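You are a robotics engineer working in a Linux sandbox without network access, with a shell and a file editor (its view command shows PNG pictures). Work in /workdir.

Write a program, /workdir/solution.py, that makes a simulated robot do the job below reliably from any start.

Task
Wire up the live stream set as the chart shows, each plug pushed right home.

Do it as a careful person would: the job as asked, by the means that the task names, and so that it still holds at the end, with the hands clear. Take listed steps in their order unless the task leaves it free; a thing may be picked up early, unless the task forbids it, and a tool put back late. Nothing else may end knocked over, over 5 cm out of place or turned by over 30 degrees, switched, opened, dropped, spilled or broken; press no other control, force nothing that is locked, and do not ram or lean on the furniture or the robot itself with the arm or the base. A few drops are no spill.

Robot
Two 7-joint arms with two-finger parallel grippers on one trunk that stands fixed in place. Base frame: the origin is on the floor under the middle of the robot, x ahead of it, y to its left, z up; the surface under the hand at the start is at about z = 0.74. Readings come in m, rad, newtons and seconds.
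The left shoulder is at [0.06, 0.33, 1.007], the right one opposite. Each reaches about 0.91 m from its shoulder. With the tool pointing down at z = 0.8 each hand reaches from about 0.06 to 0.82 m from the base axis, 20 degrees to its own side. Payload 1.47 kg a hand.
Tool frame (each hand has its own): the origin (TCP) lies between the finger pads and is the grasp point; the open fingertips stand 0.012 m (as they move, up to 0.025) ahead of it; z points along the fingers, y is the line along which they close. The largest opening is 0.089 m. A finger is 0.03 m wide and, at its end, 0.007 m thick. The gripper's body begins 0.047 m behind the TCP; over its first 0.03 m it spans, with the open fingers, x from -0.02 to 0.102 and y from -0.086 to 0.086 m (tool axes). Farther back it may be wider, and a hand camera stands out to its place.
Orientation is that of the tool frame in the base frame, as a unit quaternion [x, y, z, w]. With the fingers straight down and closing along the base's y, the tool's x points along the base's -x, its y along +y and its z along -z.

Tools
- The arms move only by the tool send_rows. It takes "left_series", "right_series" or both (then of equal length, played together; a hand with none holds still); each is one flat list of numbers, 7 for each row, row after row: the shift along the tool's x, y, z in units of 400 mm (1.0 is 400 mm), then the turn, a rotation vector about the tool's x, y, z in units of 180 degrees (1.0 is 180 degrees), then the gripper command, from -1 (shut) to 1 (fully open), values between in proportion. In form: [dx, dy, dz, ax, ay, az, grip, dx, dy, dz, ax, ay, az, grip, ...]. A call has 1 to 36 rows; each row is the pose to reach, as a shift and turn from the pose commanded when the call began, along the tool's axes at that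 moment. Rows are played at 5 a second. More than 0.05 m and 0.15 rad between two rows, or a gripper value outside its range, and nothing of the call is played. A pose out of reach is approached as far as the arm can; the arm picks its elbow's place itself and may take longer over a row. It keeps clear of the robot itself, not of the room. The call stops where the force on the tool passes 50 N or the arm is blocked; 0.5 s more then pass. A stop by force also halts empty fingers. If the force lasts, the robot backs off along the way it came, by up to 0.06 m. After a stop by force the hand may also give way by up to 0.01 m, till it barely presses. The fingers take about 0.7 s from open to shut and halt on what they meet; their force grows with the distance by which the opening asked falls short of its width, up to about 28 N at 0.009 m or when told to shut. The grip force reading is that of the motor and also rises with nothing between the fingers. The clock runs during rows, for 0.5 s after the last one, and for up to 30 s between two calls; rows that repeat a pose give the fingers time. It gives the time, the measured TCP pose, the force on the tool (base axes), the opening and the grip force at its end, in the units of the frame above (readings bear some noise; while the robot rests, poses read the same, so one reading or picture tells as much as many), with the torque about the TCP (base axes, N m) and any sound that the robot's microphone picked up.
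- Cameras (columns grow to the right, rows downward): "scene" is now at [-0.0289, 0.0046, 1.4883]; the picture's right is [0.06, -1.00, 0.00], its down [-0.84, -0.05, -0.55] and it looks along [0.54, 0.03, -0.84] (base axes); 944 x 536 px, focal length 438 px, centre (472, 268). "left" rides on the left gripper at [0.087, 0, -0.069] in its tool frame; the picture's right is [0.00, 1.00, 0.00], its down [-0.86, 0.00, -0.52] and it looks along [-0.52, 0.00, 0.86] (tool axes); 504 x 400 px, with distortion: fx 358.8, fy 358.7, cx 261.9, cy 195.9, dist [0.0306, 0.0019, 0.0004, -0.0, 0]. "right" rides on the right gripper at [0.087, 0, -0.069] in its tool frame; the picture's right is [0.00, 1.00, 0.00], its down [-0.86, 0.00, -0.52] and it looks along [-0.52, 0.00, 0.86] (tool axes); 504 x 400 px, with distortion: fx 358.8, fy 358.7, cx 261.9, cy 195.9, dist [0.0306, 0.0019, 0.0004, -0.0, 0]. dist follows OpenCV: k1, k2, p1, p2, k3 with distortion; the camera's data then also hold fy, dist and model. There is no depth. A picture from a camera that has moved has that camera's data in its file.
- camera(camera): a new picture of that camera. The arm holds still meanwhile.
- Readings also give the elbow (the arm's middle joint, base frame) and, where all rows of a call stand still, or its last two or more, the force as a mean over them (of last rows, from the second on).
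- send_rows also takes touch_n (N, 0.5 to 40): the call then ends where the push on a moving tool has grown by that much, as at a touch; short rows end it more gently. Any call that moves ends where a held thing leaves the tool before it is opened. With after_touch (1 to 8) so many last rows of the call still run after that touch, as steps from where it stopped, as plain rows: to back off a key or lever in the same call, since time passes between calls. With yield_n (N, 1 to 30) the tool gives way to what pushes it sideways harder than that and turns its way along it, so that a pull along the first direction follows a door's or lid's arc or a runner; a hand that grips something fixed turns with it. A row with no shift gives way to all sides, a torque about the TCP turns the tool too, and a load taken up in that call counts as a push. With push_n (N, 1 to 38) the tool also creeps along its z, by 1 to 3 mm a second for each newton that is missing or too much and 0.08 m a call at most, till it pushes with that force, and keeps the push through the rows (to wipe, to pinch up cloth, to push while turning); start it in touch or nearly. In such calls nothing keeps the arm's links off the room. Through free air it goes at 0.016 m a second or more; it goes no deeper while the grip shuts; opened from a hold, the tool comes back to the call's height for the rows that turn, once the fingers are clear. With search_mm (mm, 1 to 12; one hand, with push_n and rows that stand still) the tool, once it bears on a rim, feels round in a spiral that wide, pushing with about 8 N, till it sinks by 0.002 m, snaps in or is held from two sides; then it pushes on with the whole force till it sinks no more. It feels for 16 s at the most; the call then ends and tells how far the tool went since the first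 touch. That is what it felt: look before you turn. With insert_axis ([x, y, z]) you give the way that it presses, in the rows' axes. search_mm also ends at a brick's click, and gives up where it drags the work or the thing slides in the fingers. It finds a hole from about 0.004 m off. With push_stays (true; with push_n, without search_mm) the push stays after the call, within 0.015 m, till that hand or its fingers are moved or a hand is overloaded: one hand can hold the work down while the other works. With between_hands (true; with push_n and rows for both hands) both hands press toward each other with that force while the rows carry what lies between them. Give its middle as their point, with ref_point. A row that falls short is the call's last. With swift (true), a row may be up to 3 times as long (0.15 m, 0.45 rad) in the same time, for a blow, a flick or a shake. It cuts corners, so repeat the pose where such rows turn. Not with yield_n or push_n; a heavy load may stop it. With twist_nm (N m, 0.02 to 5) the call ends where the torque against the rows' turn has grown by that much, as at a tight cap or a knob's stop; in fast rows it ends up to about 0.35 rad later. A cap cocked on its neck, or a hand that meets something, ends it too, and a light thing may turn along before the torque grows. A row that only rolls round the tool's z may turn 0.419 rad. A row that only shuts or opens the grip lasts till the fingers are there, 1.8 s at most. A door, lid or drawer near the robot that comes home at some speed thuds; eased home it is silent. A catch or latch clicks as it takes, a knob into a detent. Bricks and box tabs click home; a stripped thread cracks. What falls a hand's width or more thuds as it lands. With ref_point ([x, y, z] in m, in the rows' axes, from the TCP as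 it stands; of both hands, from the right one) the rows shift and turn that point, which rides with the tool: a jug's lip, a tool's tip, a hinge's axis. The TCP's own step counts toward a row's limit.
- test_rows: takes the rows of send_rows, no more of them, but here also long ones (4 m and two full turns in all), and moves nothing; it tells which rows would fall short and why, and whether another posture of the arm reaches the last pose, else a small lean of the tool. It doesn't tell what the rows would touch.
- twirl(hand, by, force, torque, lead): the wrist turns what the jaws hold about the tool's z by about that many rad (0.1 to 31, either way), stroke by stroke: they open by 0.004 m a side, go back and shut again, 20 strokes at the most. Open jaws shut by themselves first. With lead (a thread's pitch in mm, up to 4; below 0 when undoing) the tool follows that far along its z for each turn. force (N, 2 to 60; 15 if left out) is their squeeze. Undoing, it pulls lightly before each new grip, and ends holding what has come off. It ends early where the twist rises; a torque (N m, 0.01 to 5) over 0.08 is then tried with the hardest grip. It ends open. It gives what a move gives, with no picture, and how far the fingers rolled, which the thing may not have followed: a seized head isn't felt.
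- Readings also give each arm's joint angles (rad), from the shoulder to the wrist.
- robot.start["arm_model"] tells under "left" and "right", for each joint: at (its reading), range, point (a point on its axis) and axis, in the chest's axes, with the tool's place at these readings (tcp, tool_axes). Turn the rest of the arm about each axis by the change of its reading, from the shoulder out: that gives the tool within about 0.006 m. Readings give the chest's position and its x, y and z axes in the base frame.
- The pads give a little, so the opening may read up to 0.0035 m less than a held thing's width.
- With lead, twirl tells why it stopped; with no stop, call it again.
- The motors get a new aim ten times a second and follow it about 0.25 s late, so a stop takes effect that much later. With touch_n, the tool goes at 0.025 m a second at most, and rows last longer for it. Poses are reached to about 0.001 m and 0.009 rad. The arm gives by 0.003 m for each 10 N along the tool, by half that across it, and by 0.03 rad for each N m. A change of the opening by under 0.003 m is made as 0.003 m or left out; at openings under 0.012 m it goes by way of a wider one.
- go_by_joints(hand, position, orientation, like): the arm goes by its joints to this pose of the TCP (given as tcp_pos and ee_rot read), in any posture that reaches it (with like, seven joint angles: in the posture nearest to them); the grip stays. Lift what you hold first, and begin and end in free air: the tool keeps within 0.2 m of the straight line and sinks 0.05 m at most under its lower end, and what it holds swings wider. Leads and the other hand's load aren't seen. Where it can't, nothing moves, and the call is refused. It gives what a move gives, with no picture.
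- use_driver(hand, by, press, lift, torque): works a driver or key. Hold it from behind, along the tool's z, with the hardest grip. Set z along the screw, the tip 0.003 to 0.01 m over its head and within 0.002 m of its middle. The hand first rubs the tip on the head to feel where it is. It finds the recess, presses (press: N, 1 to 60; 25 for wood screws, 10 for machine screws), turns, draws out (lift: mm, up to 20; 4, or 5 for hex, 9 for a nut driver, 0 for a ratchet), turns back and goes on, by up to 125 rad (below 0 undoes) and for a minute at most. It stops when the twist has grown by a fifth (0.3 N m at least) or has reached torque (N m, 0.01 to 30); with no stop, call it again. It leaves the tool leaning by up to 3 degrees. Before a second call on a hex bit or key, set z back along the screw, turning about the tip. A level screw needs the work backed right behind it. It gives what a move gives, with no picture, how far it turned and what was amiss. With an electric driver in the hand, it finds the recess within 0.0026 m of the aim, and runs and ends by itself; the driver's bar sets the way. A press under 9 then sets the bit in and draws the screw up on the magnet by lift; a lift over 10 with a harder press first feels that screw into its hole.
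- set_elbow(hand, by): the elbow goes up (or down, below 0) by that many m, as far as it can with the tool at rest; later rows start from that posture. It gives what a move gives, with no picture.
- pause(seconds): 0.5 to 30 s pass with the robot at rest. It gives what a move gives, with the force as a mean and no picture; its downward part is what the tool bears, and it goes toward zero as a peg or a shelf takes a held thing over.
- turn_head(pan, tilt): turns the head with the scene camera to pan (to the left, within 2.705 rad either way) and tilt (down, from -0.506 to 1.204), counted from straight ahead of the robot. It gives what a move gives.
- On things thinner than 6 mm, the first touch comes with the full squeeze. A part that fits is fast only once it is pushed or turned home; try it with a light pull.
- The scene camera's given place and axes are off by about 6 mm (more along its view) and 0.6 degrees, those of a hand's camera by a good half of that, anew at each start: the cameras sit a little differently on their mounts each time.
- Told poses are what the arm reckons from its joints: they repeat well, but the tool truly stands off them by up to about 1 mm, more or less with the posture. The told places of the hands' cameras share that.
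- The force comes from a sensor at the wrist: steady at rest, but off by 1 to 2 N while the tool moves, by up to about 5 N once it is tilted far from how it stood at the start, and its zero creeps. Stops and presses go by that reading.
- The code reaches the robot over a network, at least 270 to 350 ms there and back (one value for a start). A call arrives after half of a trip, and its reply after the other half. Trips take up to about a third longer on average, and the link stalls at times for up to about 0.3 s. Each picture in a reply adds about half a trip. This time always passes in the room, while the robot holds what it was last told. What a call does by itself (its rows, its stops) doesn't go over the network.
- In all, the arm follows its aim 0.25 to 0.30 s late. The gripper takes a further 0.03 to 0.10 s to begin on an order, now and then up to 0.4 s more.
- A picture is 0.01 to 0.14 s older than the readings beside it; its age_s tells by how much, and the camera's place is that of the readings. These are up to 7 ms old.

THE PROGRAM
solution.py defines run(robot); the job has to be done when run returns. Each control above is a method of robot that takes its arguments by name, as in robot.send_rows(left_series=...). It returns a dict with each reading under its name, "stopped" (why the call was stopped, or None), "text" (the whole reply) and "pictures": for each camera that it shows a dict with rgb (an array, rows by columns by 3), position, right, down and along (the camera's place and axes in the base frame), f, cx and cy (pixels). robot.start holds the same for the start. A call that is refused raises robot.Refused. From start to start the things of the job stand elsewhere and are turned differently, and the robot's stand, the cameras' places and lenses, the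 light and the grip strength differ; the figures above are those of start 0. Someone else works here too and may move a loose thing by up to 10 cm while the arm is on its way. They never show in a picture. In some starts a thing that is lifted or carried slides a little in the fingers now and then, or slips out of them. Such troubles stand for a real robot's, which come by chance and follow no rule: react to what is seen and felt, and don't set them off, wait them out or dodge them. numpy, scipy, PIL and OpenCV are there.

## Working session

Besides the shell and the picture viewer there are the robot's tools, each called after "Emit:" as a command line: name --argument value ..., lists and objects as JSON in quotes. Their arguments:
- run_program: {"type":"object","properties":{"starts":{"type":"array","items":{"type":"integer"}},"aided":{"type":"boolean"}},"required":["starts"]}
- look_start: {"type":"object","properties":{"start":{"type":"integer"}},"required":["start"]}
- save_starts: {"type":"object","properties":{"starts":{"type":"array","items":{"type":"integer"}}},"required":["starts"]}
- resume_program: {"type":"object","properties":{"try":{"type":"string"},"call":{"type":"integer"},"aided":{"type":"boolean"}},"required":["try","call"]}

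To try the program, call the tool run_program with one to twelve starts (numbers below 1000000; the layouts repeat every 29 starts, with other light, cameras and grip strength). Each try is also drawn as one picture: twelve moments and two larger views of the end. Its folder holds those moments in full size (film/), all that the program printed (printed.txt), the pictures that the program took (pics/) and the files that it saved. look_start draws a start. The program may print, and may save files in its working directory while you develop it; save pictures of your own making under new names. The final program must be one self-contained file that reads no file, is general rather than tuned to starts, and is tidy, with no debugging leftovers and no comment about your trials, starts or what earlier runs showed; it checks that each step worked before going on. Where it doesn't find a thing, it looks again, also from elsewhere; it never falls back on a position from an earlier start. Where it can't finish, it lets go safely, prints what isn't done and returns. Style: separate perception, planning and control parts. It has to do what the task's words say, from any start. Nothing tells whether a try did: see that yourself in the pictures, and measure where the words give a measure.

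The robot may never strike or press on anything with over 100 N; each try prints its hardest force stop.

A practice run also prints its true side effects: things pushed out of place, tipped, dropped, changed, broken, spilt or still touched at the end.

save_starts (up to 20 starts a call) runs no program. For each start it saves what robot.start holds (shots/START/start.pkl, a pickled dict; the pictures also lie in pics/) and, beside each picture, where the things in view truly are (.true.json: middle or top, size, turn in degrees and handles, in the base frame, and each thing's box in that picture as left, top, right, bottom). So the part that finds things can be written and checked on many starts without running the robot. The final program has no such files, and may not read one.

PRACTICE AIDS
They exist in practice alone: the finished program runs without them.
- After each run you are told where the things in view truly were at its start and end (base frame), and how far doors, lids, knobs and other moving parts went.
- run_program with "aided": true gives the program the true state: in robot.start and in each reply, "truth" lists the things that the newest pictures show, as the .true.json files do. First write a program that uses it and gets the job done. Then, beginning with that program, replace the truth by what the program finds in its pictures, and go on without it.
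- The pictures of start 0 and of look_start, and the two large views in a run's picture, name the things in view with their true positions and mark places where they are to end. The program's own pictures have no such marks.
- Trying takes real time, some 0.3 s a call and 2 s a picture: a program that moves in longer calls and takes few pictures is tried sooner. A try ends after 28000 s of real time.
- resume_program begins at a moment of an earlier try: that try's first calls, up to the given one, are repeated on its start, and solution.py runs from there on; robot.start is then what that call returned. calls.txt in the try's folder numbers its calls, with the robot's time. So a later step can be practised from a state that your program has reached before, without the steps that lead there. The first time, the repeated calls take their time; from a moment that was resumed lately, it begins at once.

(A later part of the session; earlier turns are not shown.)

```bash
cd /workdir && cat src/p4_planning.py
```

```text
# =============================================================================
# Planning
#
# A hand's pose has its origin at the TCP, x where a held plug points and z up the wrist.
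# =============================================================================

TRAVEL_Z = TABLE_Z + 0.082 + FINGER_LENGTH       # the finger ends then pass over the devices' bases
CAMERA_IN_HAND = np.array([-0.087, 0.0, 0.069])
PLUG_LOOKS = ((-0.125, 0.0, 0.19), (-0.055, 0.045, 0.18), (-0.055, -0.045, 0.18))    # of the camera, from a plug
LEANS = (0.0, 8 * DEG, 15 * DEG)                 # leaning the fingers forward lengthens the reach
SKEWS = np.array([0, 10, -10, 20, -20, 30, -30]) * DEG      # of the fingers, against a plug
FIRM_SETBACKS = (5 * MM, 8 * MM, 11 * MM)        # of the fingers' front edges, behind a plug's shoulder
LOOSE_SETBACKS = tuple(np.array([0, -6, -12, -18, 17, 23, 29]) * MM)
HAND_MARGIN = 6 * MM                             # the least room between the two hands
AIM_OFFSETS = np.array([(0, 0), (0, 1.5), (0, -1.5), (1.5, 0), (-1.5, 0), (0, 3), (1.8, 1.8), (-1.8, 1.8),
                        (1.8, -1.8), (-1.8, -1.8)]) * MM


def hand_for(place):
    return "left" if place[1] > 0 else "right"


def level_hand(place, yaw=0.0):
    return Pose(np.array(place, float), turn(yaw))


def parking_pose(hand):
    return level_hand([0.30, 0.50 * SIDE[hand], 0.98], 65 * DEG * SIDE[hand])


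def raised(pose):
    return pose.shifted(UP * max(TRAVEL_Z - pose.pos[2], 0.0))


@lru_cache(maxsize=None)
def hand_points(opening):
    """Points on the outside of a hand: its fingers, its body, its camera and its wrist."""
    fingers = [box_points(box, (4, 2, 3)) * MM * [-1, side, 1] + [0, side * opening / 2, -FINGER_LENGTH]
               for box in FINGER_BOXES for side in (1, -1)]
    half_width = max(0.042 + opening / 2, 0.052)
    body = box_points(((-0.02, 0.02), (-half_width, half_width), (0.047, 0.12)), (3, 9, 6))
    camera = box_points(((-0.11, -0.07), (-0.016, 0.016), (0.055, 0.1)), (4, 3, 4))
    strut = np.linspace((-0.1, 0.0, 0.11), (-0.045, 0.0, 0.135), 5)
    wrist = [np.interp(height, (0.08, 0.16), (0.035, 0.047)) * heading(yaw) + height * UP
             for yaw in np.arange(18) * 20 * DEG for height in np.linspace(0.08, 0.3, 12)]
    return np.vstack([*fingers, body, camera, strut, wrist])


def clearance(pose, opening, devices):
    points = pose.to_outer(hand_points(round(opening, 3)))
    return min((device.distance(points) for device in devices), default=np.inf)


def kept_clear(pose, devices):
    """A pose, drawn back toward the robot as far as it takes to keep the open hand off the devices."""
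    while clearance(pose, MAX_OPENING, devices) < 8 * MM:
        pose = pose.shifted([-5 * MM, 0.0, 0.0])
    return pose


def hand_angles(hand, pose):
    """Yaw, pitch and roll, with the yaw in the range that this wrist can turn through."""
    angles = Rotation.from_matrix(pose.axes).as_euler("ZYX")
    middle = 80 * DEG * SIDE[hand]
    return np.r_[middle + wrap(angles[0] - middle), angles[1:]]


def interpolate(hand, poses, step, turn_step=0.12):
    """The poses after the first, with as many between them as the steps call for."""
    path = []
    for start, end in zip(poses, poses[1:]):
        first, shift = hand_angles(hand, start), end.pos - start.pos
        swing = hand_angles(hand, end) - first
        count = int(max(np.linalg.norm(shift) / step, np.linalg.norm(swing) / turn_step)) + 1
        path += [Pose(start.pos + share * shift, turn(*(first + share * swing)))
                 for share in np.arange(1, count + 1) / count]
    return path


def route(hand, start, goal, devices):
    """Waypoints: up, across in front of the devices, and down."""
    across = interpolate(hand, [raised(start), raised(goal)], 0.038, 0.115)[:-1]
    return [raised(start), *(kept_clear(pose, devices) for pose in across), raised(goal), goal]


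def plug_look_pose(place, offset, devices):
    camera = np.r_[place[:2], TABLE_Z] + offset
    return kept_clear(level_hand(camera - CAMERA_IN_HAND), devices)


def front_look_pose(place, yaw, distance, devices):
    """Where an open hand sees a front from, a distance before a place on it."""
    return kept_clear(raised(level_hand(place, yaw).ahead(-distance)), devices)


def pair_up(links, plugs, devices):
    """Give each of a lead's loose plugs one of its empty sockets, so that the cord needn't cross itself."""
    count = min(len(links), len(plugs))

    def travel(order):
        return sum(np.sum((devices[link.device].seat(link.label).pos - plug.middle) ** 2)
                   for link, plug in zip(order, plugs))
    return list(zip(min(permutations(links, count), key=travel), plugs))


def cord_course(first, second):
    """About where the cord comes to lie between two plugs: a curve that leaves both straight back."""
    share = np.linspace(0, 1, 40)[:, None]
    for pull in np.arange(0.02, 0.3, 0.01):
        a, b, c, d = first.tail, first.tail - pull * first.pose.axes[:, 0], second.tail - pull * second.pose.axes[:, 0], second.tail
        course = (1 - share) ** 3 * a + 3 * share * (1 - share) * ((1 - share) * b + share * c) + share ** 3 * d
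        if np.linalg.norm(np.diff(course, axis=0), axis=1).sum() > CORD_LENGTH:
            break
    return course


def burying(first, second, loose):
    """About how many loose plugs of other leads the cord between two plugs would come to cover."""
    course = cord_course(first, second)
    distances = [np.linalg.norm((course - plug.middle)[:, :2], axis=1).min() for plug in loose if plug.lead != first.lead]
    return float(np.exp(-(np.array(distances) / 0.028) ** 2).sum())


@dataclass(frozen=True, eq=False)
class Grasp:
    pose: Pose               # of the hand
    opening: float           # with which the fingers go down
    hold: Pose               # the plug in the hand's frame, once the fingers have squared it up
    cost: float
    free: bool               # no other cord is in the fingers' way
    firm: bool               # fit to push the plug home with

    def hand_at(self, plug_pose):
        return plug_pose @ self.hold.inverse()


def finger_room(cords, width, needed):
    """The best gap for one finger beside a thing: (cost, gap, whether no cord is in its way).

    The cords are points seen from the middle of the fingers' ends, with y toward this finger.
    """
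    along, out, height = abs(cords[:, 0]), cords[:, 1] - width / 2, cords[:, 2]

    def in_the_way(gap):
        at_end = (along < FINGER_WIDTH / 2 + 1.5 * MM) & (out < gap + FINGER_THICKNESS + 1.5 * MM) & (height > -1.5 * MM)
        at_joint = (along < 9 * MM) & (out < gap + 16 * MM) & (height > 10 * MM)
        return int(np.sum((at_end | at_joint) & (out > -width / 2)))
    options = [(in_the_way(needed + spare * MM), needed + spare * MM, cost)
               for spare, cost in ((5, 0.0), (3.5, 0.3), (2.5, 0.8), (1.7, 1.5))]
    return min((cost + 0.5 * blocked, gap, blocked < 5) for blocked, gap, cost in options)


def pinch(ends, width, skew, cords, lead):
    """How the fingers fit about a piece of a lead: (the hand's pose, its opening, a cost, whether they are free)."""
    own = ends.to_inner(cords[lead])
    local = np.vstack([own[abs(own[:, 1]) > width / 2 + 3 * MM],
                       *(ends.to_inner(points) for other, points in cords.items() if other != lead)])
    needed = FINGER_WIDTH / 2 * np.tan(abs(skew)) + width / 2 * (1 / np.cos(skew) - 1)
    (left_cost, left, left_free), (right_cost, right, right_free) = (
        finger_room(local * [1, side, 1], width, needed) for side in (1, -1))
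    pose = ends.ahead(0.0, (left - right) / 2, FINGER_LENGTH)
    return pose, width + left + right, left_cost + right_cost, left_free and right_free


def body_grasps(plug, cords, lean):
    """All ways to take a plug by its body."""
    pitch = -np.arcsin(plug.pose.axes[2, 0])
    for skew, setback, lift in product(SKEWS, FIRM_SETBACKS + LOOSE_SETBACKS, (1.5 * MM, 4.8 * MM)):
        behind = setback + FINGER_WIDTH / 2
        spot = plug.pose.to_outer([-behind, 0.0, 0.0])
        height = max(TABLE_Z + lift + np.sin(lean) * FINGER_WIDTH / 2, plug.middle[2] - 6.5 * MM)
        ends = Pose(np.r_[spot[:2], height], turn(plug.pose.yaw + skew, -lean))
        pose, opening, cost, free = pinch(ends, plug.kind.width, skew, cords, plug.lead)
        hold = ends.ahead(0.0, 0.0, FINGER_LENGTH).inverse() @ Pose(spot, turn(ends.yaw, pitch)).ahead(behind)
        cost += abs(skew) / (8 * DEG) + abs(setback - FIRM_SETBACKS[0]) / (4 * MM) + lift / (1.5 * MM)
        firm = free and setback in FIRM_SETBACKS and abs(pitch) < 12 * DEG
        yield Grasp(pose, opening, hold, cost, free, firm)


def cord_grasps(plug, cords):
    """All ways to take a plug by its cord."""
    for piece in follow_cord(plug, cords[plug.lead])[1:]:
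        pose, opening, cost, free = pinch(piece.ahead(0.0, 0.0, 0.5 * MM), CORD_WIDTH + 3 * MM, 0.0, cords, plug.lead)
        cost += np.linalg.norm(piece.pos - plug.middle) / (6 * MM)
        yield Grasp(pose, opening, pose.inverse() @ plug.pose, cost, free, False)


def shortlist(grasps, devices):
    """The best of some grasps for each turn of the wrist, as far as they keep off the devices; best first."""
    chosen = []
    for grasp in sorted(grasps, key=lambda grasp: (not grasp.free, grasp.cost)):
        if (all(abs(wrap(grasp.pose.yaw - other.pose.yaw)) > 8 * DEG for other in chosen)
                and clearance(grasp.pose, grasp.opening, devices) > 3 * MM):
            chosen.append(grasp)
    return chosen


def firm_grasps(plug, cords, devices, lean):
    return shortlist((grasp for grasp in body_grasps(plug, cords, lean) if grasp.firm), devices)


def loose_grasps(plug, cords, devices):
    """Ways to take a plug that will do to move it, with the hand either way round."""
    grasps = [*body_grasps(plug, cords, 0.0), *cord_grasps(plug, cords)]
    about = Pose(np.zeros(3), turn(np.pi))
    grasps += [replace(grasp, pose=grasp.pose @ about, hold=about @ grasp.hold, cost=grasp.cost + 4) for grasp in grasps]
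    return shortlist((replace(grasp, firm=False) for grasp in grasps), devices)


def socket_grasp(kind, plug_pose, lean):
    """The way to take a plug that sticks in its socket."""
    ends = plug_pose.ahead(-FIRM_SETBACKS[0] - FINGER_WIDTH / 2, 0.0, -5 * MM).pos
    pose = Pose(ends, turn(plug_pose.yaw, -lean)).ahead(0.0, 0.0, FINGER_LENGTH)
    return Grasp(pose, kind.width + 0.012, pose.inverse() @ plug_pose, 0.0, True, True)


def resting_places(view, plug, grasp, seat, devices):
    """Poses for a held plug on a free part of the table, pointing at its socket; best first."""
    hand = grasp.hold.inverse().pos
    room = np.vstack([table_grid(middle, reach, 2 * MM, 0.0)
                      for middle, reach in (((-0.015, 0.0), (0.033, 0.028)), (hand, (0.02, 0.028)))])
    others, places = view.any_lead(but=plug.lead), []
    for ahead, left in product(np.arange(0.04, 0.23, 0.02), np.arange(-0.10, 0.101, 0.02)):
        spot = seat.ahead(-plug.kind.pin_length - ahead, left).pos
        pose = Pose(np.r_[spot[:2], TABLE_Z + plug.kind.height / 2], seat.axes)
        points = pose.to_outer(room)
        if min(device.distance(points) for device in devices) > 0.015:
            taken = np.mean([view.sample(others, points + height * UP) > 0.25 for height in (0.0, 0.02)])
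            places.append((np.hypot(ahead - 0.07, left) + 5 * taken, pose))
    return [pose for _, pose in sorted(places, key=lambda place: place[0])]


def within_reach(hand, pose):
    """A rough test, from where the wrist's last joint would be."""
    x, y, z = pose.to_inner(SHOULDER[hand]) - 0.247 * UP
    return np.hypot(np.hypot(x, y) - 0.076, z) < 0.635


def pressing_poses(hand, device, label):
    """Ways to set the shut fingers on a device's top, leaning in from the hand's own side: (cost, pose).

    The nearer they are to the line on which the plug is pushed, the less the device can swing round.
    """
    kind, fingers = device.kind, hand_points(0.0)[hand_points(0.0)[:, 2] < -0.02]
    edge = kind.width / 2 - 8 * MM
    spots = box_points(((8 * MM, kind.depth - 0.02), (-edge, edge), (FRONT_TOP, FRONT_TOP)), (5, 7, 1))
    for bearing, lean, spin in product((90, 110, 130), (25, 40, 55, 70), range(0, 151, 30)):
        tilt = Rotation.from_rotvec(lean * DEG * heading((bearing * SIDE[hand] + 90) * DEG))
        axes = tilt.as_matrix() @ turn(spin * DEG * SIDE[hand])
        ends = fingers @ axes.T
        lowest = ends[ends[:, 2] < ends[:, 2].min() + 2 * MM].mean(axis=0)
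        for spot in spots:
            off_line = abs(spot[1] + kind.socket(label).offset)
            cost = off_line / 0.04 + abs(spot[0] - kind.depth / 2) / 0.06 + lean / 60 + spin / 180
            yield cost, Pose(device.frame.to_outer(spot) - lowest, axes)


def approach(hand, pose):
    """The way from the parking place to a pose on a device: the start, a place before it, and one just over it."""
    hover = pose.shifted(0.02 * UP)
    return [parking_pose(hand), hover.shifted([-0.10, 0.07 * SIDE[hand], 0.04]), hover]


def steadying_poses(hand, device, label, devices, other_hand):
    """Poses in which a hand can hold a device down, clear of the points of the other hand; best first."""
    neighbours, other_hand = [other for other in devices if other is not device], KDTree(other_hand)

    def room(pose):
        return other_hand.query(pose.to_outer(hand_points(0.0)), distance_upper_bound=0.05)[0].min()

    def fits(pose):
        points = pose.to_outer(hand_points(0.0))
        return (points[:, 2].min() > TABLE_Z + 0.055 and points[:, 0].max() < device.x + device.kind.depth
                and device.distance(points + 6 * MM * UP) > 4.5 * MM and clearance(pose, 0.0, neighbours) > 0.012)
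    options = [(cost + max(0.03 - room(pose), 0.0) / (6 * MM), pose)
               for cost, pose in pressing_poses(hand, device, label) if within_reach(hand, pose) and fits(pose)]
    offered = []
    for _, pose in sorted(options, key=lambda option: option[0]):
        if room(pose) > HAND_MARGIN and not any(pose.axes is axes for axes in offered):
            path = interpolate(hand, approach(hand, pose), 0.02)
            if all(room(step) > HAND_MARGIN and clearance(step, 0.0, devices) > 8 * MM for step in path):
                offered.append(pose.axes)
                yield pose


def arm_give(hand, place):
    """How far an arm gives for each newton, as a matrix: most in the direction in which it swings sideways."""
    reach = place - SHOULDER[hand]
    axes = turn(np.arctan2(reach[1], reach[0]))
    return axes @ np.diag([0.42, 0.85, 0.3]) @ axes.T * MM


@dataclass(frozen=True)
class Effort:
    """How a plug is pushed."""
    forces: tuple            # the next one is used after each stroke that gains little
    rocking: float           # as a share of the full swing
    creep: float             # how far the device may give way


GENTLE = Effort((9.0, 11.0), 1.0, 2 * MM)
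STEADIED = Effort((14.0, 18.0, 22.0, 26.0, 26.0), 0.5, 5 * MM)
UNSTEADIED = Effort((9.0, 11.0, 11.0, 13.0), 1.0, 12 * MM)


def stroke(kind, start, load, advance, swings, rocking):
    """Poses of a plug that is pushed on while it is rocked, which eases it in before its device slides away.

    The push builds up at once by the load (a shift), and goes on evenly by the advance.
    """
    swing = rocking * np.array([0.195, 0.0, 0.0] if kind.is_round else [0.0, 0.06, 0.0])
    pivot, rows = 3.5 * MM, 8 * swings
    return [start.shifted(load * min(row / 3, 1.0)).ahead(pivot + advance * row / rows)
            .nudged(np.r_[0.0, 0.0, 0.0, swing * np.sin(row * np.pi / 4)]).ahead(-pivot)
            for row in range(1, rows + 1)]


def rocked_poses(kind, plug_pose, rocking=1.0):
    """The farthest poses that pushing a plug home calls for."""
    return stroke(kind, plug_pose.ahead(8 * MM), 0.0, 0.0, 1, rocking)[1::4]


def has_entered(kind, gap):
    return gap < kind.pin_length - 1.5 * MM


def stays_in(kind, gap):
    return gap < kind.pin_length - 4.5 * MM
```

```bash
cd /workdir && sed -n 1,360p src/p5_control.py
```

```text
# =============================================================================
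# Control
# =============================================================================

TOOL_IN_HAND = Pose(np.zeros(3), np.diag([-1.0, 1.0, -1.0]))
ROW_UNITS = np.array([0.4] * 3 + [np.pi] * 3)
MAX_ROWS = 36
REST_POSTURE = (-0.1, -0.7, -0.4, 2.55, -0.3, 1.3, -2.2)     # joint angles at the parking place
STEADYING_FORCE = 28.0
HOME_GAP = 0.7 * MM          # a plug that is seen nearer than this is home
LOOSENED_GAP = 2.2 * MM      # one that was felt to be home counts as home up to this
MAX_SETBACKS = 10            # for one plug


class Setback(Exception):
    """A step didn't work out, and the plug has to be taken up anew."""


class Arm:
    """One arm with its gripper and camera."""

    def __init__(self, robot, name):
        self.robot, self.name = robot, name
        self.snapped = False         # whether a plug was heard to snap home
        self.read(robot.start)
        self.aim, self.asked_opening, self.free_force = self.pose, MAX_OPENING, self.force
        self.camera_fix = Pose(np.zeros(3), np.eye(3))
        self.white = None

    @property
    def load(self):
        """The force with which the hand pushes."""
        return self.free_force - self.force

    def listen(self, reply):
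        self.snapped |= "snap" in str(reply.get("heard"))

    def read(self, reply):
        axes = Rotation.from_quat(reply[self.name + "_ee_rot"]).as_matrix()
        self.pose = Pose(np.array(reply[self.name + "_tcp_pos"]), axes) @ TOOL_IN_HAND
        self.force = np.array(reply[self.name + "_contact_force"])
        self.opening = reply[self.name + "_width"]
        self.joints = np.array(reply[self.name + "_joint angles"])
        self.listen(reply)

    def series(self, poses):
        start, grip = self.aim @ TOOL_IN_HAND, 2 * self.asked_opening / MAX_OPENING - 1
        rows = [np.r_[start.change_to(pose @ TOOL_IN_HAND) / ROW_UNITS, grip] for pose in poses]
        return {self.name + "_series": np.concatenate(rows).tolist()}

    def can_reach(self, poses):
        path = interpolate(self.name, [self.aim, *poses], 0.5, 1.5)
        verdict = self.robot.test_rows(**self.series(path))
        trace("      test", self.name, mm(poses[-1].pos), deg(hand_angles(self.name, poses[-1])), verdict["text"][:200])
        return "every row is in reach" in verdict

    def play(self, poses, **options):
        """Send poses as rows. Returns why the arm was stopped, or None."""
        while poses:
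            within = [np.linalg.norm(self.aim.change_to(pose)[3:]) < 2.6 for pose in poses[:MAX_ROWS]]
            count = (within + [False]).index(False)
            reply = self.robot.send_rows(**self.series(poses[:count]), **options)
            self.read(reply)
            trace_reply(self, poses[count - 1], reply)
            if reply["stopped"]:
                self.aim = self.pose
                return reply["stopped"]
            fell_short = "out of reach" in reply["text"]
            self.aim, poses = self.pose if fell_short else poses[count - 1], poses[count:]
        return None

    def move(self, *waypoints, step=0.04, opening=None, settle=1):
        """Go through waypoints in free air. The next move is reckoned from where this one really ends."""
        if opening is not None:
            self.asked_opening = opening
        path = interpolate(self.name, [self.aim, *waypoints], step)
        stopped = self.play(path + path[-1:] * settle)
        if stopped:
            raise Setback(f"the {self.name} hand was stopped: {stopped}")
        self.aim, self.free_force = self.pose, self.force

    def mend_posture(self):
        """At the parking place: unwind the shoulder, if it has come round to where its joints end."""
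        if abs(self.joints - REST_POSTURE)[[0, 2]].max() > 1.0:
            tool = self.aim @ TOOL_IN_HAND
            self.read(self.robot.go_by_joints(hand=self.name, position=tool.pos.tolist(), like=list(REST_POSTURE),
                                              orientation=Rotation.from_matrix(tool.axes).as_quat().tolist()))
            self.aim = self.pose
            trace("      mended", self.name, mm(self.pose.pos), self.joints)

    def feel_through(self, *waypoints, force, step=4 * MM):
        """Go slowly through waypoints, until the hand meets that force. Tells whether it did."""
        return self.play(interpolate(self.name, [self.aim, *waypoints], step), touch_n=force) is not None

    def grip(self, opening):
        self.asked_opening = opening
        self.play([self.aim] * 3)

    def shift_for(self, force):
        """The change of aim that makes the hand push with this force on what it touches."""
        return arm_give(self.name, self.pose.pos) @ (force - self.load)

    def press(self, force):
        """Build up a force on what the hand touches. Tells whether that bears it."""
        start = self.pose.pos
        for _ in range(10):
            shift = self.shift_for(force)
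            shift *= min(6 * MM / np.linalg.norm(shift), 1.0)
            if self.play(interpolate(self.name, [self.aim, self.aim.shifted(shift)], 2 * MM)):
                return False
            if np.linalg.norm(self.pose.pos - start) > 8 * MM:
                return False
            if np.linalg.norm(force - self.load) < 3:
                break
        return True

    def relax(self):
        """Stop pushing."""
        if np.linalg.norm(self.load) > 3:
            self.play(interpolate(self.name, [self.aim, self.pose], 3 * MM))

    def picture(self):
        reply = self.robot.camera(camera=self.name)
        self.listen(reply)
        return reply["pictures"][self.name]

    def look(self):
        picture = self.picture()
        view = View(picture, told_camera_pose(picture) @ self.camera_fix, self.white)
        view.hide_fingers(self.pose @ TOOL_IN_HAND, self.opening)
        trace_view(self.name, view, self)
        return view

    def calibrate(self):
        """Find how the camera sits on the hand, by looking at the fingers against the table."""
        for x, y in ((0.40, 0.30), (0.43, 0.20), (0.39, 0.38)):
            shots = []
            for opening in (MAX_OPENING, 0.04):
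                self.move(level_hand([x, y * SIDE[self.name], 0.83]), opening=opening, settle=4)
                shots.append((self.picture(), self.opening))
            self.white = table_white(shots[0][0])
            told = (self.pose @ TOOL_IN_HAND).inverse() @ told_camera_pose(shots[-1][0])
            mount = calibrate_mount(shots, told)
            trace("calibrate", self.name, mount and mm(mount.pos - told.pos), self.white)
            if mount is not None:
                self.camera_fix = told.inverse() @ mount
                return


class Job:
    """The wiring job, with what is known of the set so far."""

    def __init__(self, robot):
        self.robot = robot
        self.arms = {name: Arm(robot, name) for name in HANDS}
        self.devices = {}
        self.gaps = {}               # for each plug that is in its socket, how far it is from home
        self.felt_home = set()       # the links whose plugs have snapped in, or have stood the hardest push
        self.setbacks = Counter()
        self.doubts = []             # plugs at which something went wrong
        self.scene_fix = np.zeros(6)
        self.scene = None

    @property
    def obstacles(self):
        return list(self.devices.values())

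    def seat(self, link):
        return self.devices[link.device].seat(link.label)

    def seated(self, link):
        return Plug(link.lead, link.kind, self.seat(link))

    def empty_links(self, lead):
        return [link for link in CHART if link.lead == lead and link not in self.gaps]

    def unfinished(self):
        return [link for link in CHART if link not in self.felt_home and self.gaps.get(link, np.inf) >= HOME_GAP]

    def other(self, arm):
        return next(other for other in self.arms.values() if other is not arm)

    # ---- Getting about

    def park(self, arm):
        goal = parking_pose(arm.name)
        if np.linalg.norm(arm.pose.pos - goal.pos) > 0.02:
            arm.move(*route(arm.name, arm.aim, goal, self.obstacles), opening=MAX_OPENING, settle=0)
            arm.mend_posture()

    def travel(self, arm, goal, *beyond, **options):
        self.park(self.other(arm))
        arm.move(*route(arm.name, arm.aim, goal, self.obstacles), *beyond, **options)

    def let_go(self, arm):
        arm.relax()
        arm.grip(min(max(arm.opening + 0.012, 0.02), MAX_OPENING))
        arm.move(raised(arm.aim), step=0.02, settle=0)

    def withdraw(self, arm):
        """Leave the wiring slowly, and shed a cord that is felt to hang on the fingers."""
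        start = arm.aim
        for twist in (0.0, 0.7, 1.4):
            turned = kept_clear(Pose(start.pos, turn(start.yaw + twist * SIDE[arm.name])), self.obstacles)
            arm.move(turned, opening=MAX_OPENING, settle=4)
            if not arm.feel_through(turned.shifted([min(0.36 - turned.pos[0], 0.0), 0.0, 0.15]), force=4, step=0.02):
                return
            arm.move(turned, opening=0.04)

    # ---- Looking round

    def look_from(self, arm, pose):
        self.travel(arm, pose, opening=MAX_OPENING)
        return arm.look()

    def look_at_scene(self):
        for arm in self.arms.values():
            self.park(arm)
        picture = self.robot.camera(camera="scene")["pictures"]["scene"]
        self.scene = View(picture, told_camera_pose(picture).nudged(self.scene_fix), table_white(picture))
        trace_view("scene", self.scene, None)

    def overviews(self):
        """Views of the table: first the head's of all of it, then the hands' piece by piece."""
        yield self.scene
        for y in (0.40, 0.14, -0.14, -0.40):
            yield self.look_from(self.arms[hand_for((0.0, y))], level_hand([0.40, y, 0.97]))

    def measure(self, rough):
        """Take a near look at a device. Tells whether it was found."""
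        middle = rough.front_point(0.0, 0.0)
        for distance, left in ((0.06, 0.0), (0.08, 0.04), (0.08, -0.04)):
            pose = front_look_pose(middle, rough.yaw / 2, distance, self.obstacles).ahead(0.0, left, 0.01)
            device = measure_device(self.look_from(self.arms[hand_for(middle)], pose), rough, 0.04)
            trace("device", rough.kind.name, dev(rough), dev(device))
            if device is not None:
                self.devices[device.kind.name] = device
                return True
        return False

    def survey(self, names):
        """Find these devices, wherever they stand now."""
        missing = set(names)
        for view in self.overviews():
            rough = {name: device for name, device in find_devices(view).items() if name in missing}
            self.devices.update(rough)
            missing -= {name for name, device in rough.items() if self.measure(device)}
            if view is self.scene and len(rough) == len(DEVICES) and not missing:
                self.scene_fix += scene_correction(view, rough, self.devices)
                trace("scene fix", mm(self.scene_fix[:3]), deg(self.scene_fix[3:]))
            if not missing:
                return
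        raise Setback("not found: " + ", ".join(sorted(missing)))

    def look_round(self):
        """Take a new picture of the whole table, and find again any device that has been moved."""
        before = self.scene
        self.look_at_scene()
        moved = [name for name, device in self.devices.items() if has_moved(before, self.scene, device)]
        if moved:
            self.survey(moved)

    # ---- Choosing a plug

    def loose_plugs(self, view, lead):
        """The plugs of a lead that a view shows outside the sockets, by the link that each is to make."""
        links = self.empty_links(lead)
        matches = find_plugs(view, lead, {link.kind for link in links}, (0.50, 0.0), (0.26, 0.66), 2 * MM)
        matches.sort(key=lambda match: 0.1 * self.doubt(match[1]) - match[0])
        trace("  loose", lead, [(round(score, 2), plug.kind.name, mm(plug.middle[:2]), deg(plug.pose.yaw)) for score, plug in matches[:len(links) + 1]])
        return pair_up(links, [plug for score, plug in matches if score > 0.55], self.devices)

    def doubt(self, plug):
        return sum(other.lead == plug.lead and np.linalg.norm(other.middle - plug.middle) < 0.02
                   for other in self.doubts)

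    def reluctance(self, link, loose, view):
        """Why not to take a plug next: it has given trouble, it is hemmed in, or its cord would bury others."""
        mate = next(other for other in CHART if other.lead == link.lead and other != link)
        buried = burying(self.seated(link), loose.get(mate, self.seated(mate)), loose.values())
        out_of_turn = 0.0 if mate in self.gaps else 0.5 if CHART.index(link) < CHART.index(mate) else 1.2
        hemmed_in = min(crowding(view, loose[link]) / 0.04, 1.0)
        trace("  rank", link, "buried %.2f" % buried, "hemmed %.2f" % hemmed_in)
        return 3 * (self.setbacks[link] // 2) + 4 * hemmed_in + 2 * buried + out_of_turn + 0.02 * CHART.index(link)

    def choose_plug(self, links):
        """The loose plug to go on with, and its link."""
        self.look_round()
        for view in self.overviews():
            for device in self.obstacles:
                view.hide_device(device, 4 * MM)
            for link, gap in self.gaps.items():
                view.hide(self.seated(link).at(self.seat(link).ahead(-gap)).corners(4 * MM))
            loose = {link: plug for lead in sorted({link.lead for link in links})
                     for link, plug in self.loose_plugs(view, lead) if link in links}
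            if loose:
                link = min(loose, key=lambda link: self.reluctance(link, loose, view))
                return link, loose[link]
        raise Setback("no loose plug is in sight")

    # ---- Picking it up

    def look_about(self, arm, place, offsets):
        return [self.look_from(arm, plug_look_pose(place, offset, self.obstacles)) for offset in offsets]

    def examine(self, arm, rough):
        """Look at a plug from three sides. Returns it, and the views."""
        kinds = {link.kind for link in self.empty_links(rough.lead)}
        views = self.look_about(arm, rough.middle, PLUG_LOOKS[:1])
        near = [plug for _, plug in find_plugs(views[0], rough.lead, kinds, rough.middle, (0.02, 0.02), 1 * MM)
                if np.linalg.norm(plug.middle - rough.middle) < 0.03]
        if not near:
            raise Setback("the plug isn't where it was seen")
        views += self.look_about(arm, near[0].middle, PLUG_LOOKS[1:])
        plug = measure_plug(views, near[0], kinds)
        if plug is None:
            raise Setback("the views of the plug don't agree")
        trace("  examined", plug.kind.name, mm(plug.middle), deg(plug.pose.yaw), "rough off", mm(rough.middle - plug.middle))
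        return plug, views

    def arms_for(self, link):
        """Both arms, the better for this socket first. A flat plug's hand has to leave the other room on the device."""
        outward = 0.0 if link.kind.is_round else -2 * DEVICES[link.device].socket(link.label).offset
        first = self.arms[hand_for(self.seat(link).ahead(0.0, outward).pos)]
        return first, self.other(first)

    def plan_firm_grasp(self, link, plug, cords):
        """An arm and a grasp with which a plug can be taken and pushed home, or None."""
        seat = self.seat(link)
        for lean in LEANS:
            for grasp, arm in product(firm_grasps(plug, cords, self.obstacles, lean), self.arms_for(link)):
                if arm.can_reach([raised(grasp.pose), grasp.pose, raised(grasp.hand_at(seat)),
                                  *map(grasp.hand_at, rocked_poses(link.kind, seat))]):
                    return arm, grasp
        return None

    def plan_laying_out(self, link, plug, cords):
        """An arm, a grasp and a place with which a plug can be moved to where it is easier to take, or None."""
        for grasp in loose_grasps(plug, cords, self.obstacles):
            places = resting_places(self.scene, plug, grasp, self.seat(link), self.obstacles)
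            for place, arm in product(places[:9:4], self.arms_for(link)):
                goal = grasp.hand_at(place)
                if clearance(goal, 0.03, self.obstacles) > 5 * MM and arm.can_reach([grasp.pose, goal]):
                    return arm, grasp, place
        return None

    def close_on(self, arm, grasp):
        self.travel(arm, grasp.pose.shifted(0.025 * UP), opening=grasp.opening, settle=2)
        if np.linalg.norm((arm.pose.pos - grasp.pose.pos)[:2]) > 5 * MM:
            raise Setback("the hand doesn't get there")
        arm.feel_through(grasp.pose, force=6)
        if arm.pose.pos[2] - grasp.pose.pos[2] > 2 * MM:
            raise Setback("the fingers came down on something")
        arm.grip(0.0)
        trace("  width", mm(arm.opening), "z", mm(arm.pose.pos[2] - grasp.pose.pos[2]))
        if arm.opening < 1 * MM:
            raise Setback("the fingers shut on nothing")

    def pick_up(self, arm, plug, grasp):
        """Take a plug firmly. Returns the grasp as it has turned out."""
```

```bash
cd /workdir && sed -n 360,700p src/p5_control.py; cat dev/hooks.py dev/build.py
```

```text
        """Take a plug firmly. Returns the grasp as it has turned out."""
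        self.close_on(arm, grasp)
        if abs(arm.opening - plug.kind.width) > 1 * MM:
            raise Setback("the fingers didn't shut on the plug alone")
        expected = (arm.pose @ grasp.hold).shifted(UP * (grasp.pose.pos[2] - arm.pose.pos[2]))
        held = measure_held(arm.look(), plug.at(expected), 0.3)
        if held is None:
            raise Setback("the plug isn't seen between the fingers")
        return replace(grasp, hold=arm.pose.inverse() @ held.pose)

    def put_down(self, arm, grasp, place):
        goal = grasp.hand_at(place)
        goal = Pose(np.r_[goal.pos[:2], TABLE_Z + FINGER_LENGTH + 3 * MM], goal.axes)
        self.travel(arm, goal.shifted(0.015 * UP), step=0.025)
        arm.feel_through(goal, force=4)
        self.let_go(arm)

    def lay_out(self, arm, link, plug, views):
        """Move a plug that can't be taken firmly as it lies: by its body if that is free, else by its cord."""
        cords = cord_tops(views, plug, 0.06)
        plan = self.plan_laying_out(link, plug, cords)
        if plan is None or not plan[1].free:
            views = views + self.look_about(arm, plug.pose.to_outer([-0.10, 0.0, 0.0]), PLUG_LOOKS)
            cords = cord_tops(views, plug, 0.14)
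            plan = self.plan_laying_out(link, plug, cords)
        if plan is None:
            raise Setback("no hand can take the plug")
        arm, grasp, place = plan
        trace_grasp(link, arm, plug, grasp, place, cords)
        self.close_on(arm, grasp)
        self.put_down(arm, grasp, place)

    # ---- Plugging it in

    def sight_socket(self, arm, link, grasp):
        """Carry the plug to its socket, and measure the device from beside it, where the fingers hide little."""
        for left in (0.05, -0.05, 0.07):
            before = self.seat(link).ahead(-link.kind.pin_length - 0.02, left * SIDE[arm.name])
            self.travel(arm, kept_clear(raised(grasp.hand_at(before)), self.obstacles), step=0.03)
            view, known = arm.look(), self.devices[link.device]
            device = measure_device(view, known, 0.11)
            trace("  sight", dev(known), dev(device))
            if device is not None:
                self.devices[link.device] = device
                if np.hypot(device.x - known.x, device.y - known.y) < 0.015:
                    return view
        raise Setback("the socket isn't where it was seen")

    def check_hold(self, arm, link, grasp, view):
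        expected = self.seated(link).at(arm.pose @ grasp.hold)
        held = measure_held(view, expected, 2.0)
        if held is None or abs(arm.opening - link.kind.width) > 1 * MM:
            raise Setback("the plug has slipped")
        slid, tipped = np.linalg.norm(held.middle - expected.middle), expected.pose.change_to(held.pose)[4]
        if slid > 3 * MM or abs(tipped) > 7 * DEG:
            raise Setback("the plug has slid in the fingers")

    def felt_gap(self, arm, link, grasp):
        return -self.seat(link).to_inner((arm.pose @ grasp.hold).pos)[0]

    def watch_gap(self, arm, link, grasp, reference):
        """Look how far the held plug is from home. The reference is a view and the device as it stood in it."""
        view, (earlier, device) = arm.look(), reference
        creep = front_creep(earlier, view, device, link.label)
        if creep is not None:
            device = replace(device, x=device.x + creep[0], y=device.y + creep[1])
        else:
            device, _ = refine_front(view, self.devices[link.device], (4 * MM, 2.5 * MM), 1 * DEG)
        self.devices[link.device] = device or self.devices[link.device]
        felt = self.felt_gap(arm, link, grasp)
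        seen = measure_gap(view, self.seated(link), felt)
        trace("  watch creep", creep is not None and mm(creep[:2]), dev(device), "felt", mm(felt), "seen", seen and mm(seen), "snap", arm.snapped)
        return felt if seen is None else seen

    def push(self, arm, link, grasp, force, advance, swings, rocking):
        load = arm.shift_for(force * self.seat(link).axes[:, 0])
        poses = stroke(link.kind, arm.aim @ grasp.hold, load, advance, swings, rocking)
        if arm.play([grasp.hand_at(pose) for pose in poses]):
            raise Setback("the push was stopped")

    def work_in(self, arm, link, grasp, reference, effort, gap):
        """Rock and push the held plug on till it snaps home, sticks or its device gives way. Returns the gap left."""
        start, level = self.seat(link).pos, 0
        progress = 4 * MM if link.kind.is_round and effort is GENTLE else 1 * MM
        for _ in range(10):
            advance = np.clip(progress, 0.0, max(gap, 0.0)) + 0.8 * MM
            self.push(arm, link, grasp, effort.forces[level], advance, 3, effort.rocking)
            if arm.snapped:
                self.push(arm, link, grasp, min(np.linalg.norm(arm.load), effort.forces[0]), 0.8 * MM, 1, effort.rocking)
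            before, gap = gap, self.watch_gap(arm, link, grasp, reference)
            progress = before - gap
            level += progress < 0.5 * MM
            crept = np.linalg.norm(self.seat(link).pos - start)
            if arm.snapped or level == len(effort.forces) or crept > effort.creep or gap < -4 * MM:
                break
        if arm.snapped or (effort is STEADIED and level == len(effort.forces) and gap < 1.5 * MM):
            self.felt_home.add(link)
        return gap

    def plan_steadying(self, arm, link, grasp, gap):
        """How far to roll the held plug away from the other hand, and where that can hold the device down; or None."""
        helper, device = self.other(arm), self.devices[link.device]
        for roll in np.array((0.45, 0.25, 0.0) if link.kind.is_round else (0.0,)) * SIDE[helper.name]:
            home = self.seat(link).rolled(roll)
            poses = [grasp.hand_at(pose) for pose in (home.ahead(-gap), *rocked_poses(link.kind, home, STEADIED.rocking))]
            if arm.can_reach(poses):
                taken = np.vstack([pose.to_outer(hand_points(link.kind.width)) for pose in poses])
                for pose in islice(steadying_poses(helper.name, device, link.label, self.obstacles, taken), 20):
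                    path = interpolate(helper.name, approach(helper.name, pose), 0.08, 0.25)
                    if helper.can_reach([*path, pose.shifted(-0.015 * UP)]):
                        trace_hold(link, helper, device, roll, pose, taken)
                        return roll, pose
        return None

    def steady(self, helper, pose):
        """Set a hand's shut fingers on a device and press it onto the table. Tells whether that worked."""
        _, ready, hover = approach(helper.name, pose)
        helper.move(ready, opening=0.0, settle=2)
        if helper.feel_through(hover, force=8, step=0.02) or np.linalg.norm(helper.pose.pos - hover.pos) > 4 * MM:
            return False
        helper.free_force = helper.force
        touched = helper.feel_through(pose.shifted(-8 * MM * UP), force=4)
        trace("  steady touch", touched, mm(helper.pose.pos - pose.pos))
        return abs(helper.pose.pos[2] - pose.pos[2]) < 6 * MM and helper.press(-STEADYING_FORCE * UP)

    def leave_device(self, helper, pose):
        parking, ready, _ = approach(helper.name, pose)
        helper.relax()
        helper.move(helper.aim.shifted(0.02 * UP), step=0.01, settle=0)
        helper.move(ready, parking, settle=0)
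        helper.grip(MAX_OPENING)
        helper.mend_posture()

    def work_home(self, arm, link, grasp, earlier):
        """Push the held plug home, if need be while the other hand holds its device. Returns the gap that is left."""
        reference = earlier, self.devices[link.device]
        gap = self.work_in(arm, link, grasp, reference, GENTLE, self.felt_gap(arm, link, grasp))
        if link in self.felt_home or not has_entered(link.kind, gap):
            return gap
        arm.relax()
        plan = self.plan_steadying(arm, link, grasp, gap)
        if plan is not None:
            (roll, pose), helper, plug = plan, self.other(arm), arm.aim @ grasp.hold
            arm.play([grasp.hand_at(plug.rolled(angle)) for angle in np.linspace(0.0, roll, 6)])
            try:
                if self.steady(helper, pose):
                    return self.work_in(arm, link, grasp, reference, STEADIED, gap)
            finally:
                arm.relax()
                self.leave_device(helper, pose)
                arm.play([grasp.hand_at((arm.aim @ grasp.hold).rolled(-angle)) for angle in np.linspace(0.0, roll, 6)])
        return self.work_in(arm, link, grasp, reference, UNSTEADIED, gap)

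    def plug_in(self, arm, link, grasp):
        kind, sighted = link.kind, None
        for offset in AIM_OFFSETS:
            way = []
            if sighted is None or np.linalg.norm(self.seat(link).pos - sighted) > 2 * MM:
                self.check_hold(arm, link, grasp, self.sight_socket(arm, link, grasp))
                sighted = self.seat(link).pos
                way.append(raised(grasp.hand_at(self.seat(link).ahead(-kind.pin_length - 13 * MM))))
            far, near, close, home = (grasp.hand_at(self.seat(link).ahead(-gap, *offset))
                                      for gap in (*(kind.pin_length + np.array([13, 6, 3]) * MM), 0.0))
            arm.move(*way, far, near, step=0.02, settle=2)
            view = arm.look()
            self.check_hold(arm, link, grasp, view)
            arm.snapped = False
            arm.feel_through(close, home, force=6)
            gap = self.felt_gap(arm, link, grasp)
            trace("  touch", mm(offset), "depth", mm(kind.pin_length - gap), "at", mm(self.seat(link).to_inner((arm.pose @ grasp.hold).pos)))
            if has_entered(kind, gap) or kind is USB_C:
                gap = self.work_home(arm, link, grasp, view)
            if link in self.felt_home or stays_in(kind, gap):
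                self.gaps[link] = 0.0 if link in self.felt_home else max(gap, HOME_GAP)
                self.let_go(arm)
                return
            arm.move(far, step=5 * MM, settle=0)
        raise Setback("the plug doesn't find the socket")

    def lay_aside(self, arm, link, grasp):
        """Put a plug that is still in the fingers back on the table."""
        if arm.opening > 6 * MM:
            arm.move(arm.aim.shifted(-0.015 * heading(arm.aim.yaw)), step=5 * MM, settle=0)
            places = resting_places(self.scene, self.seated(link), grasp, self.seat(link), self.obstacles)
            self.put_down(arm, grasp, places[0] if places else grasp.pose @ grasp.hold)

    def connect(self, link, rough):
        """Take a loose plug to its socket."""
        looker = self.arms[hand_for(self.seat(link).pos + rough.middle)]
        plug, views = self.examine(looker, rough)
        if plug.kind is not link.kind:
            link = next(other for other in self.empty_links(link.lead) if other.kind is plug.kind)
        cords = cord_tops(views, plug, 0.06)
        plan = self.plan_firm_grasp(link, plug, cords)
        if plan is None:
            self.lay_out(looker, link, plug, views)
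            raise Setback("the plug had to be laid out first")
        arm, grasp = plan
        trace_grasp(link, arm, plug, grasp, None, cords)
        grasp = self.pick_up(arm, plug, grasp)
        try:
            self.plug_in(arm, link, grasp)
        except Setback:
            self.lay_aside(arm, link, grasp)
            raise

    # ---- Checking

    def inspect(self, link):
        """Look how far a plug is in its socket, and note it."""
        for distance, left in ((0.03, 0.0), (0.04, 0.04), (0.04, -0.04)):
            seat = self.seat(link)
            pose = front_look_pose(seat.ahead(0.0, left).pos, seat.yaw, distance, self.obstacles)
            view = self.look_from(self.arms[hand_for(seat.pos)], pose)
            device = measure_device(view, self.devices[link.device], 0.03)
            trace("inspect", link, dev(self.devices[link.device]), dev(device))
            if device is None:
                continue
            self.devices[link.device] = device
            gaps = (measure_gap(view, self.seated(link), expected)
                    for expected in (self.gaps[link], *np.arange(0.0, link.kind.pin_length, 4 * MM)))
            gap = next((gap for gap in gaps if gap is not None), None)
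            if gap is not None:
                self.gaps[link] = max(gap, 0.0)
                if gap > LOOSENED_GAP:
                    self.felt_home.discard(link)
                return
        if device is None:
            raise Setback("the socket can't be seen")
        del self.gaps[link]
        self.felt_home.discard(link)

    def press_again(self, link):
        """Grip a plug that is partly in its socket, and work it home."""
        self.inspect(link)
        if self.gaps.get(link, 0.0) < HOME_GAP:
            return
        arm, plug = self.arms_for(link)[0], self.seat(link).ahead(-self.gaps[link])
        for lean in LEANS:
            grasp = socket_grasp(link.kind, plug, lean)
            if arm.can_reach([grasp.hand_at(pose) for pose in rocked_poses(link.kind, self.seat(link))]):
                break
        self.close_on(arm, grasp)
        arm.snapped = False
        self.gaps[link] = max(self.work_home(arm, link, grasp, arm.look()), HOME_GAP)
        self.let_go(arm)

    # ---- The whole job

    def attempt(self, links, action, *arguments):
        """Do a step for some links and return its result. After a setback, count it and free the hands."""
        try:
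            return action(*arguments)
        except Setback as setback:
            trace("SETBACK", [str(link) for link in links], setback)
            self.setbacks.update(links)
            self.free_hands()
        return None

    def free_hands(self):
        for arm in self.arms.values():
            if arm.pose.pos[2] < TRAVEL_Z - 5 * MM or arm.asked_opening == 0.0:
                self.let_go(arm)
            if arm.asked_opening < MAX_OPENING:
                self.withdraw(arm)

    def step(self, links):
        """Bring one of these links nearer to being made."""
        started = [link for link in links if link in self.gaps]
        if started:
            self.setbacks[started[0]] += 3
            self.attempt([], self.press_again, started[0])
            return
        choice = self.attempt(links, self.choose_plug, links)
        if choice is not None:
            link, plug = choice
            trace("NEXT", link)
            self.attempt([link], self.connect, link, plug)
            self.doubts.append(plug)

    def prepare(self):
        self.robot.turn_head(pan=0.0, tilt=0.9)
        for arm in self.arms.values():
            arm.move(level_hand([0.38, 0.30 * SIDE[arm.name], 0.98]), settle=0)
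        for arm in self.arms.values():
            arm.calibrate()
        self.look_at_scene()
        self.survey(DEVICES)

    def stand_clear(self):
        self.free_hands()
        for arm in self.arms.values():
            self.park(arm)

    def do(self):
        self.prepare()
        checked = False
        while True:
            links = [link for link in self.unfinished() if self.setbacks[link] < MAX_SETBACKS]
            if links:
                self.step(links)
                checked = False
            elif checked:
                return
            else:
                self.attempt([], self.look_round)
                for link in sorted(self.gaps, key=lambda link: -self.seat(link).pos[1]):
                    self.attempt([link], self.inspect, link)
                checked = True


def run(robot):
    job = Job(robot)
    for stage in (job.do, job.stand_clear):
        try:
            stage()
        except (Setback, robot.Refused) as trouble:
            print("Stopped:", trouble)
    for link in job.unfinished():
        print("Not done:", link)


# ---- dev hooks
import pickle as _pickle, time as _time
np.set_printoptions(suppress=True, linewidth=200)
_LOG = {'f': None, 'n': 0, 't': 0.0, 'truth': None}
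def mm(v): return np.round(np.asarray(v, float) * 1000, 1).tolist()
def deg(v): return np.round(np.asarray(v, float) / DEG, 1).tolist()
def dev(d): return None if d is None else (mm(d.x), mm(d.y), deg(d.yaw))
def trace(*a):
    if _LOG['f'] is None: _LOG['f'] = open('log.txt', 'w')
    _LOG['f'].write(' '.join(str(x) for x in a) + '\n'); _LOG['f'].flush()
def trace_reply(arm, goal, reply):
    _LOG['t'] = reply['time']
    extra = [(k, v) for k, v in reply.items() if not k.startswith(('left', 'right', 'chest', 'head', 'text', 'pict', 'time', 'truth', 'stops')) and v is not None]
    extra += [(k, v) for k, v in reply.items() if 'reach' in k]
    e = goal.change_to(arm.pose)
    trace('      .', arm.name[0], reply['time'], mm(arm.pose.pos), deg(hand_angles(arm.name, arm.pose)), 'err', mm(e[:3]), deg(np.linalg.norm(e[3:])), 'F', np.round(arm.force @ arm.pose.axes, 1).tolist(), 'w', mm(arm.opening), 'J', np.round(reply[arm.name + '_joint angles'], 1).tolist(), str(extra)[:230] if extra else '')
def trace_view(name, view, arm):
    _LOG['n'] += 1
    trace('      view', _LOG['n'], name)
    rgb = np.clip(view.rgb * 150, 0, 255).round().astype(np.uint8)
    _pickle.dump(dict(name=name, png=cv2.imencode('.png', rgb)[1], pos=view.pose.pos, axes=view.pose.axes, focal=view.focal, centre=view.centre, dist=view.distortion,
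                      hand=arm and (arm.pose.pos, arm.pose.axes), opening=arm and arm.opening), open('view_%03d.pkl' % _LOG['n'], 'wb'))
def trace_grasp(link, arm, plug, grasp, place, cords):
    trace('  grasp', link, arm.name, 'firm' if grasp.firm else 'LOOSE' if grasp.free else 'BLOCKED', 'cost %.1f' % grasp.cost, 'open', mm(grasp.opening), 'angles', deg(hand_angles(arm.name, grasp.pose)), 'hold', mm(grasp.hold.pos), 'place', place and mm(place.pos))
    _pickle.dump(dict(lead=plug.lead, kind=plug.kind.name, plug=(plug.pose.pos, plug.pose.axes), hand=(grasp.pose.pos, grasp.pose.axes), opening=grasp.opening, cords=np.vstack(list(cords.values()))), open('grasp_%03d.pkl' % _LOG['n'], 'wb'))
def trace_hold(link, helper, device, roll, pose, taken):
    hp = pose.to_outer(hand_points(0.0)); f = hp[hand_points(0.0)[:, 2] < 0]
    trace('  hold', link, helper.name, 'roll', round(roll, 2), 'spot', mm(device.frame.to_inner(f[f[:, 2].argmin()])[:2]), 'z', np.round(pose.axes[:, 2], 2), 'cam', np.round(-pose.axes[:, 0], 2), 'room', mm(KDTree(taken).query(hp)[0].min()))
import sys,glob,re
src=''.join(open(f).read() for f in sorted(glob.glob('/workdir/src/p*.py')))
if len(sys.argv)>1 and sys.argv[1]=='final':
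    src=''.join(l for l in src.splitlines(True) if not re.match(r'\s*trace(_\w+)?\(',l))
else:
    src+=open('/workdir/dev/hooks.py').read()
compile(src,'solution.py','exec')
open('/workdir/solution.py','w').write(src); print(len(src.splitlines()),'lines')
```

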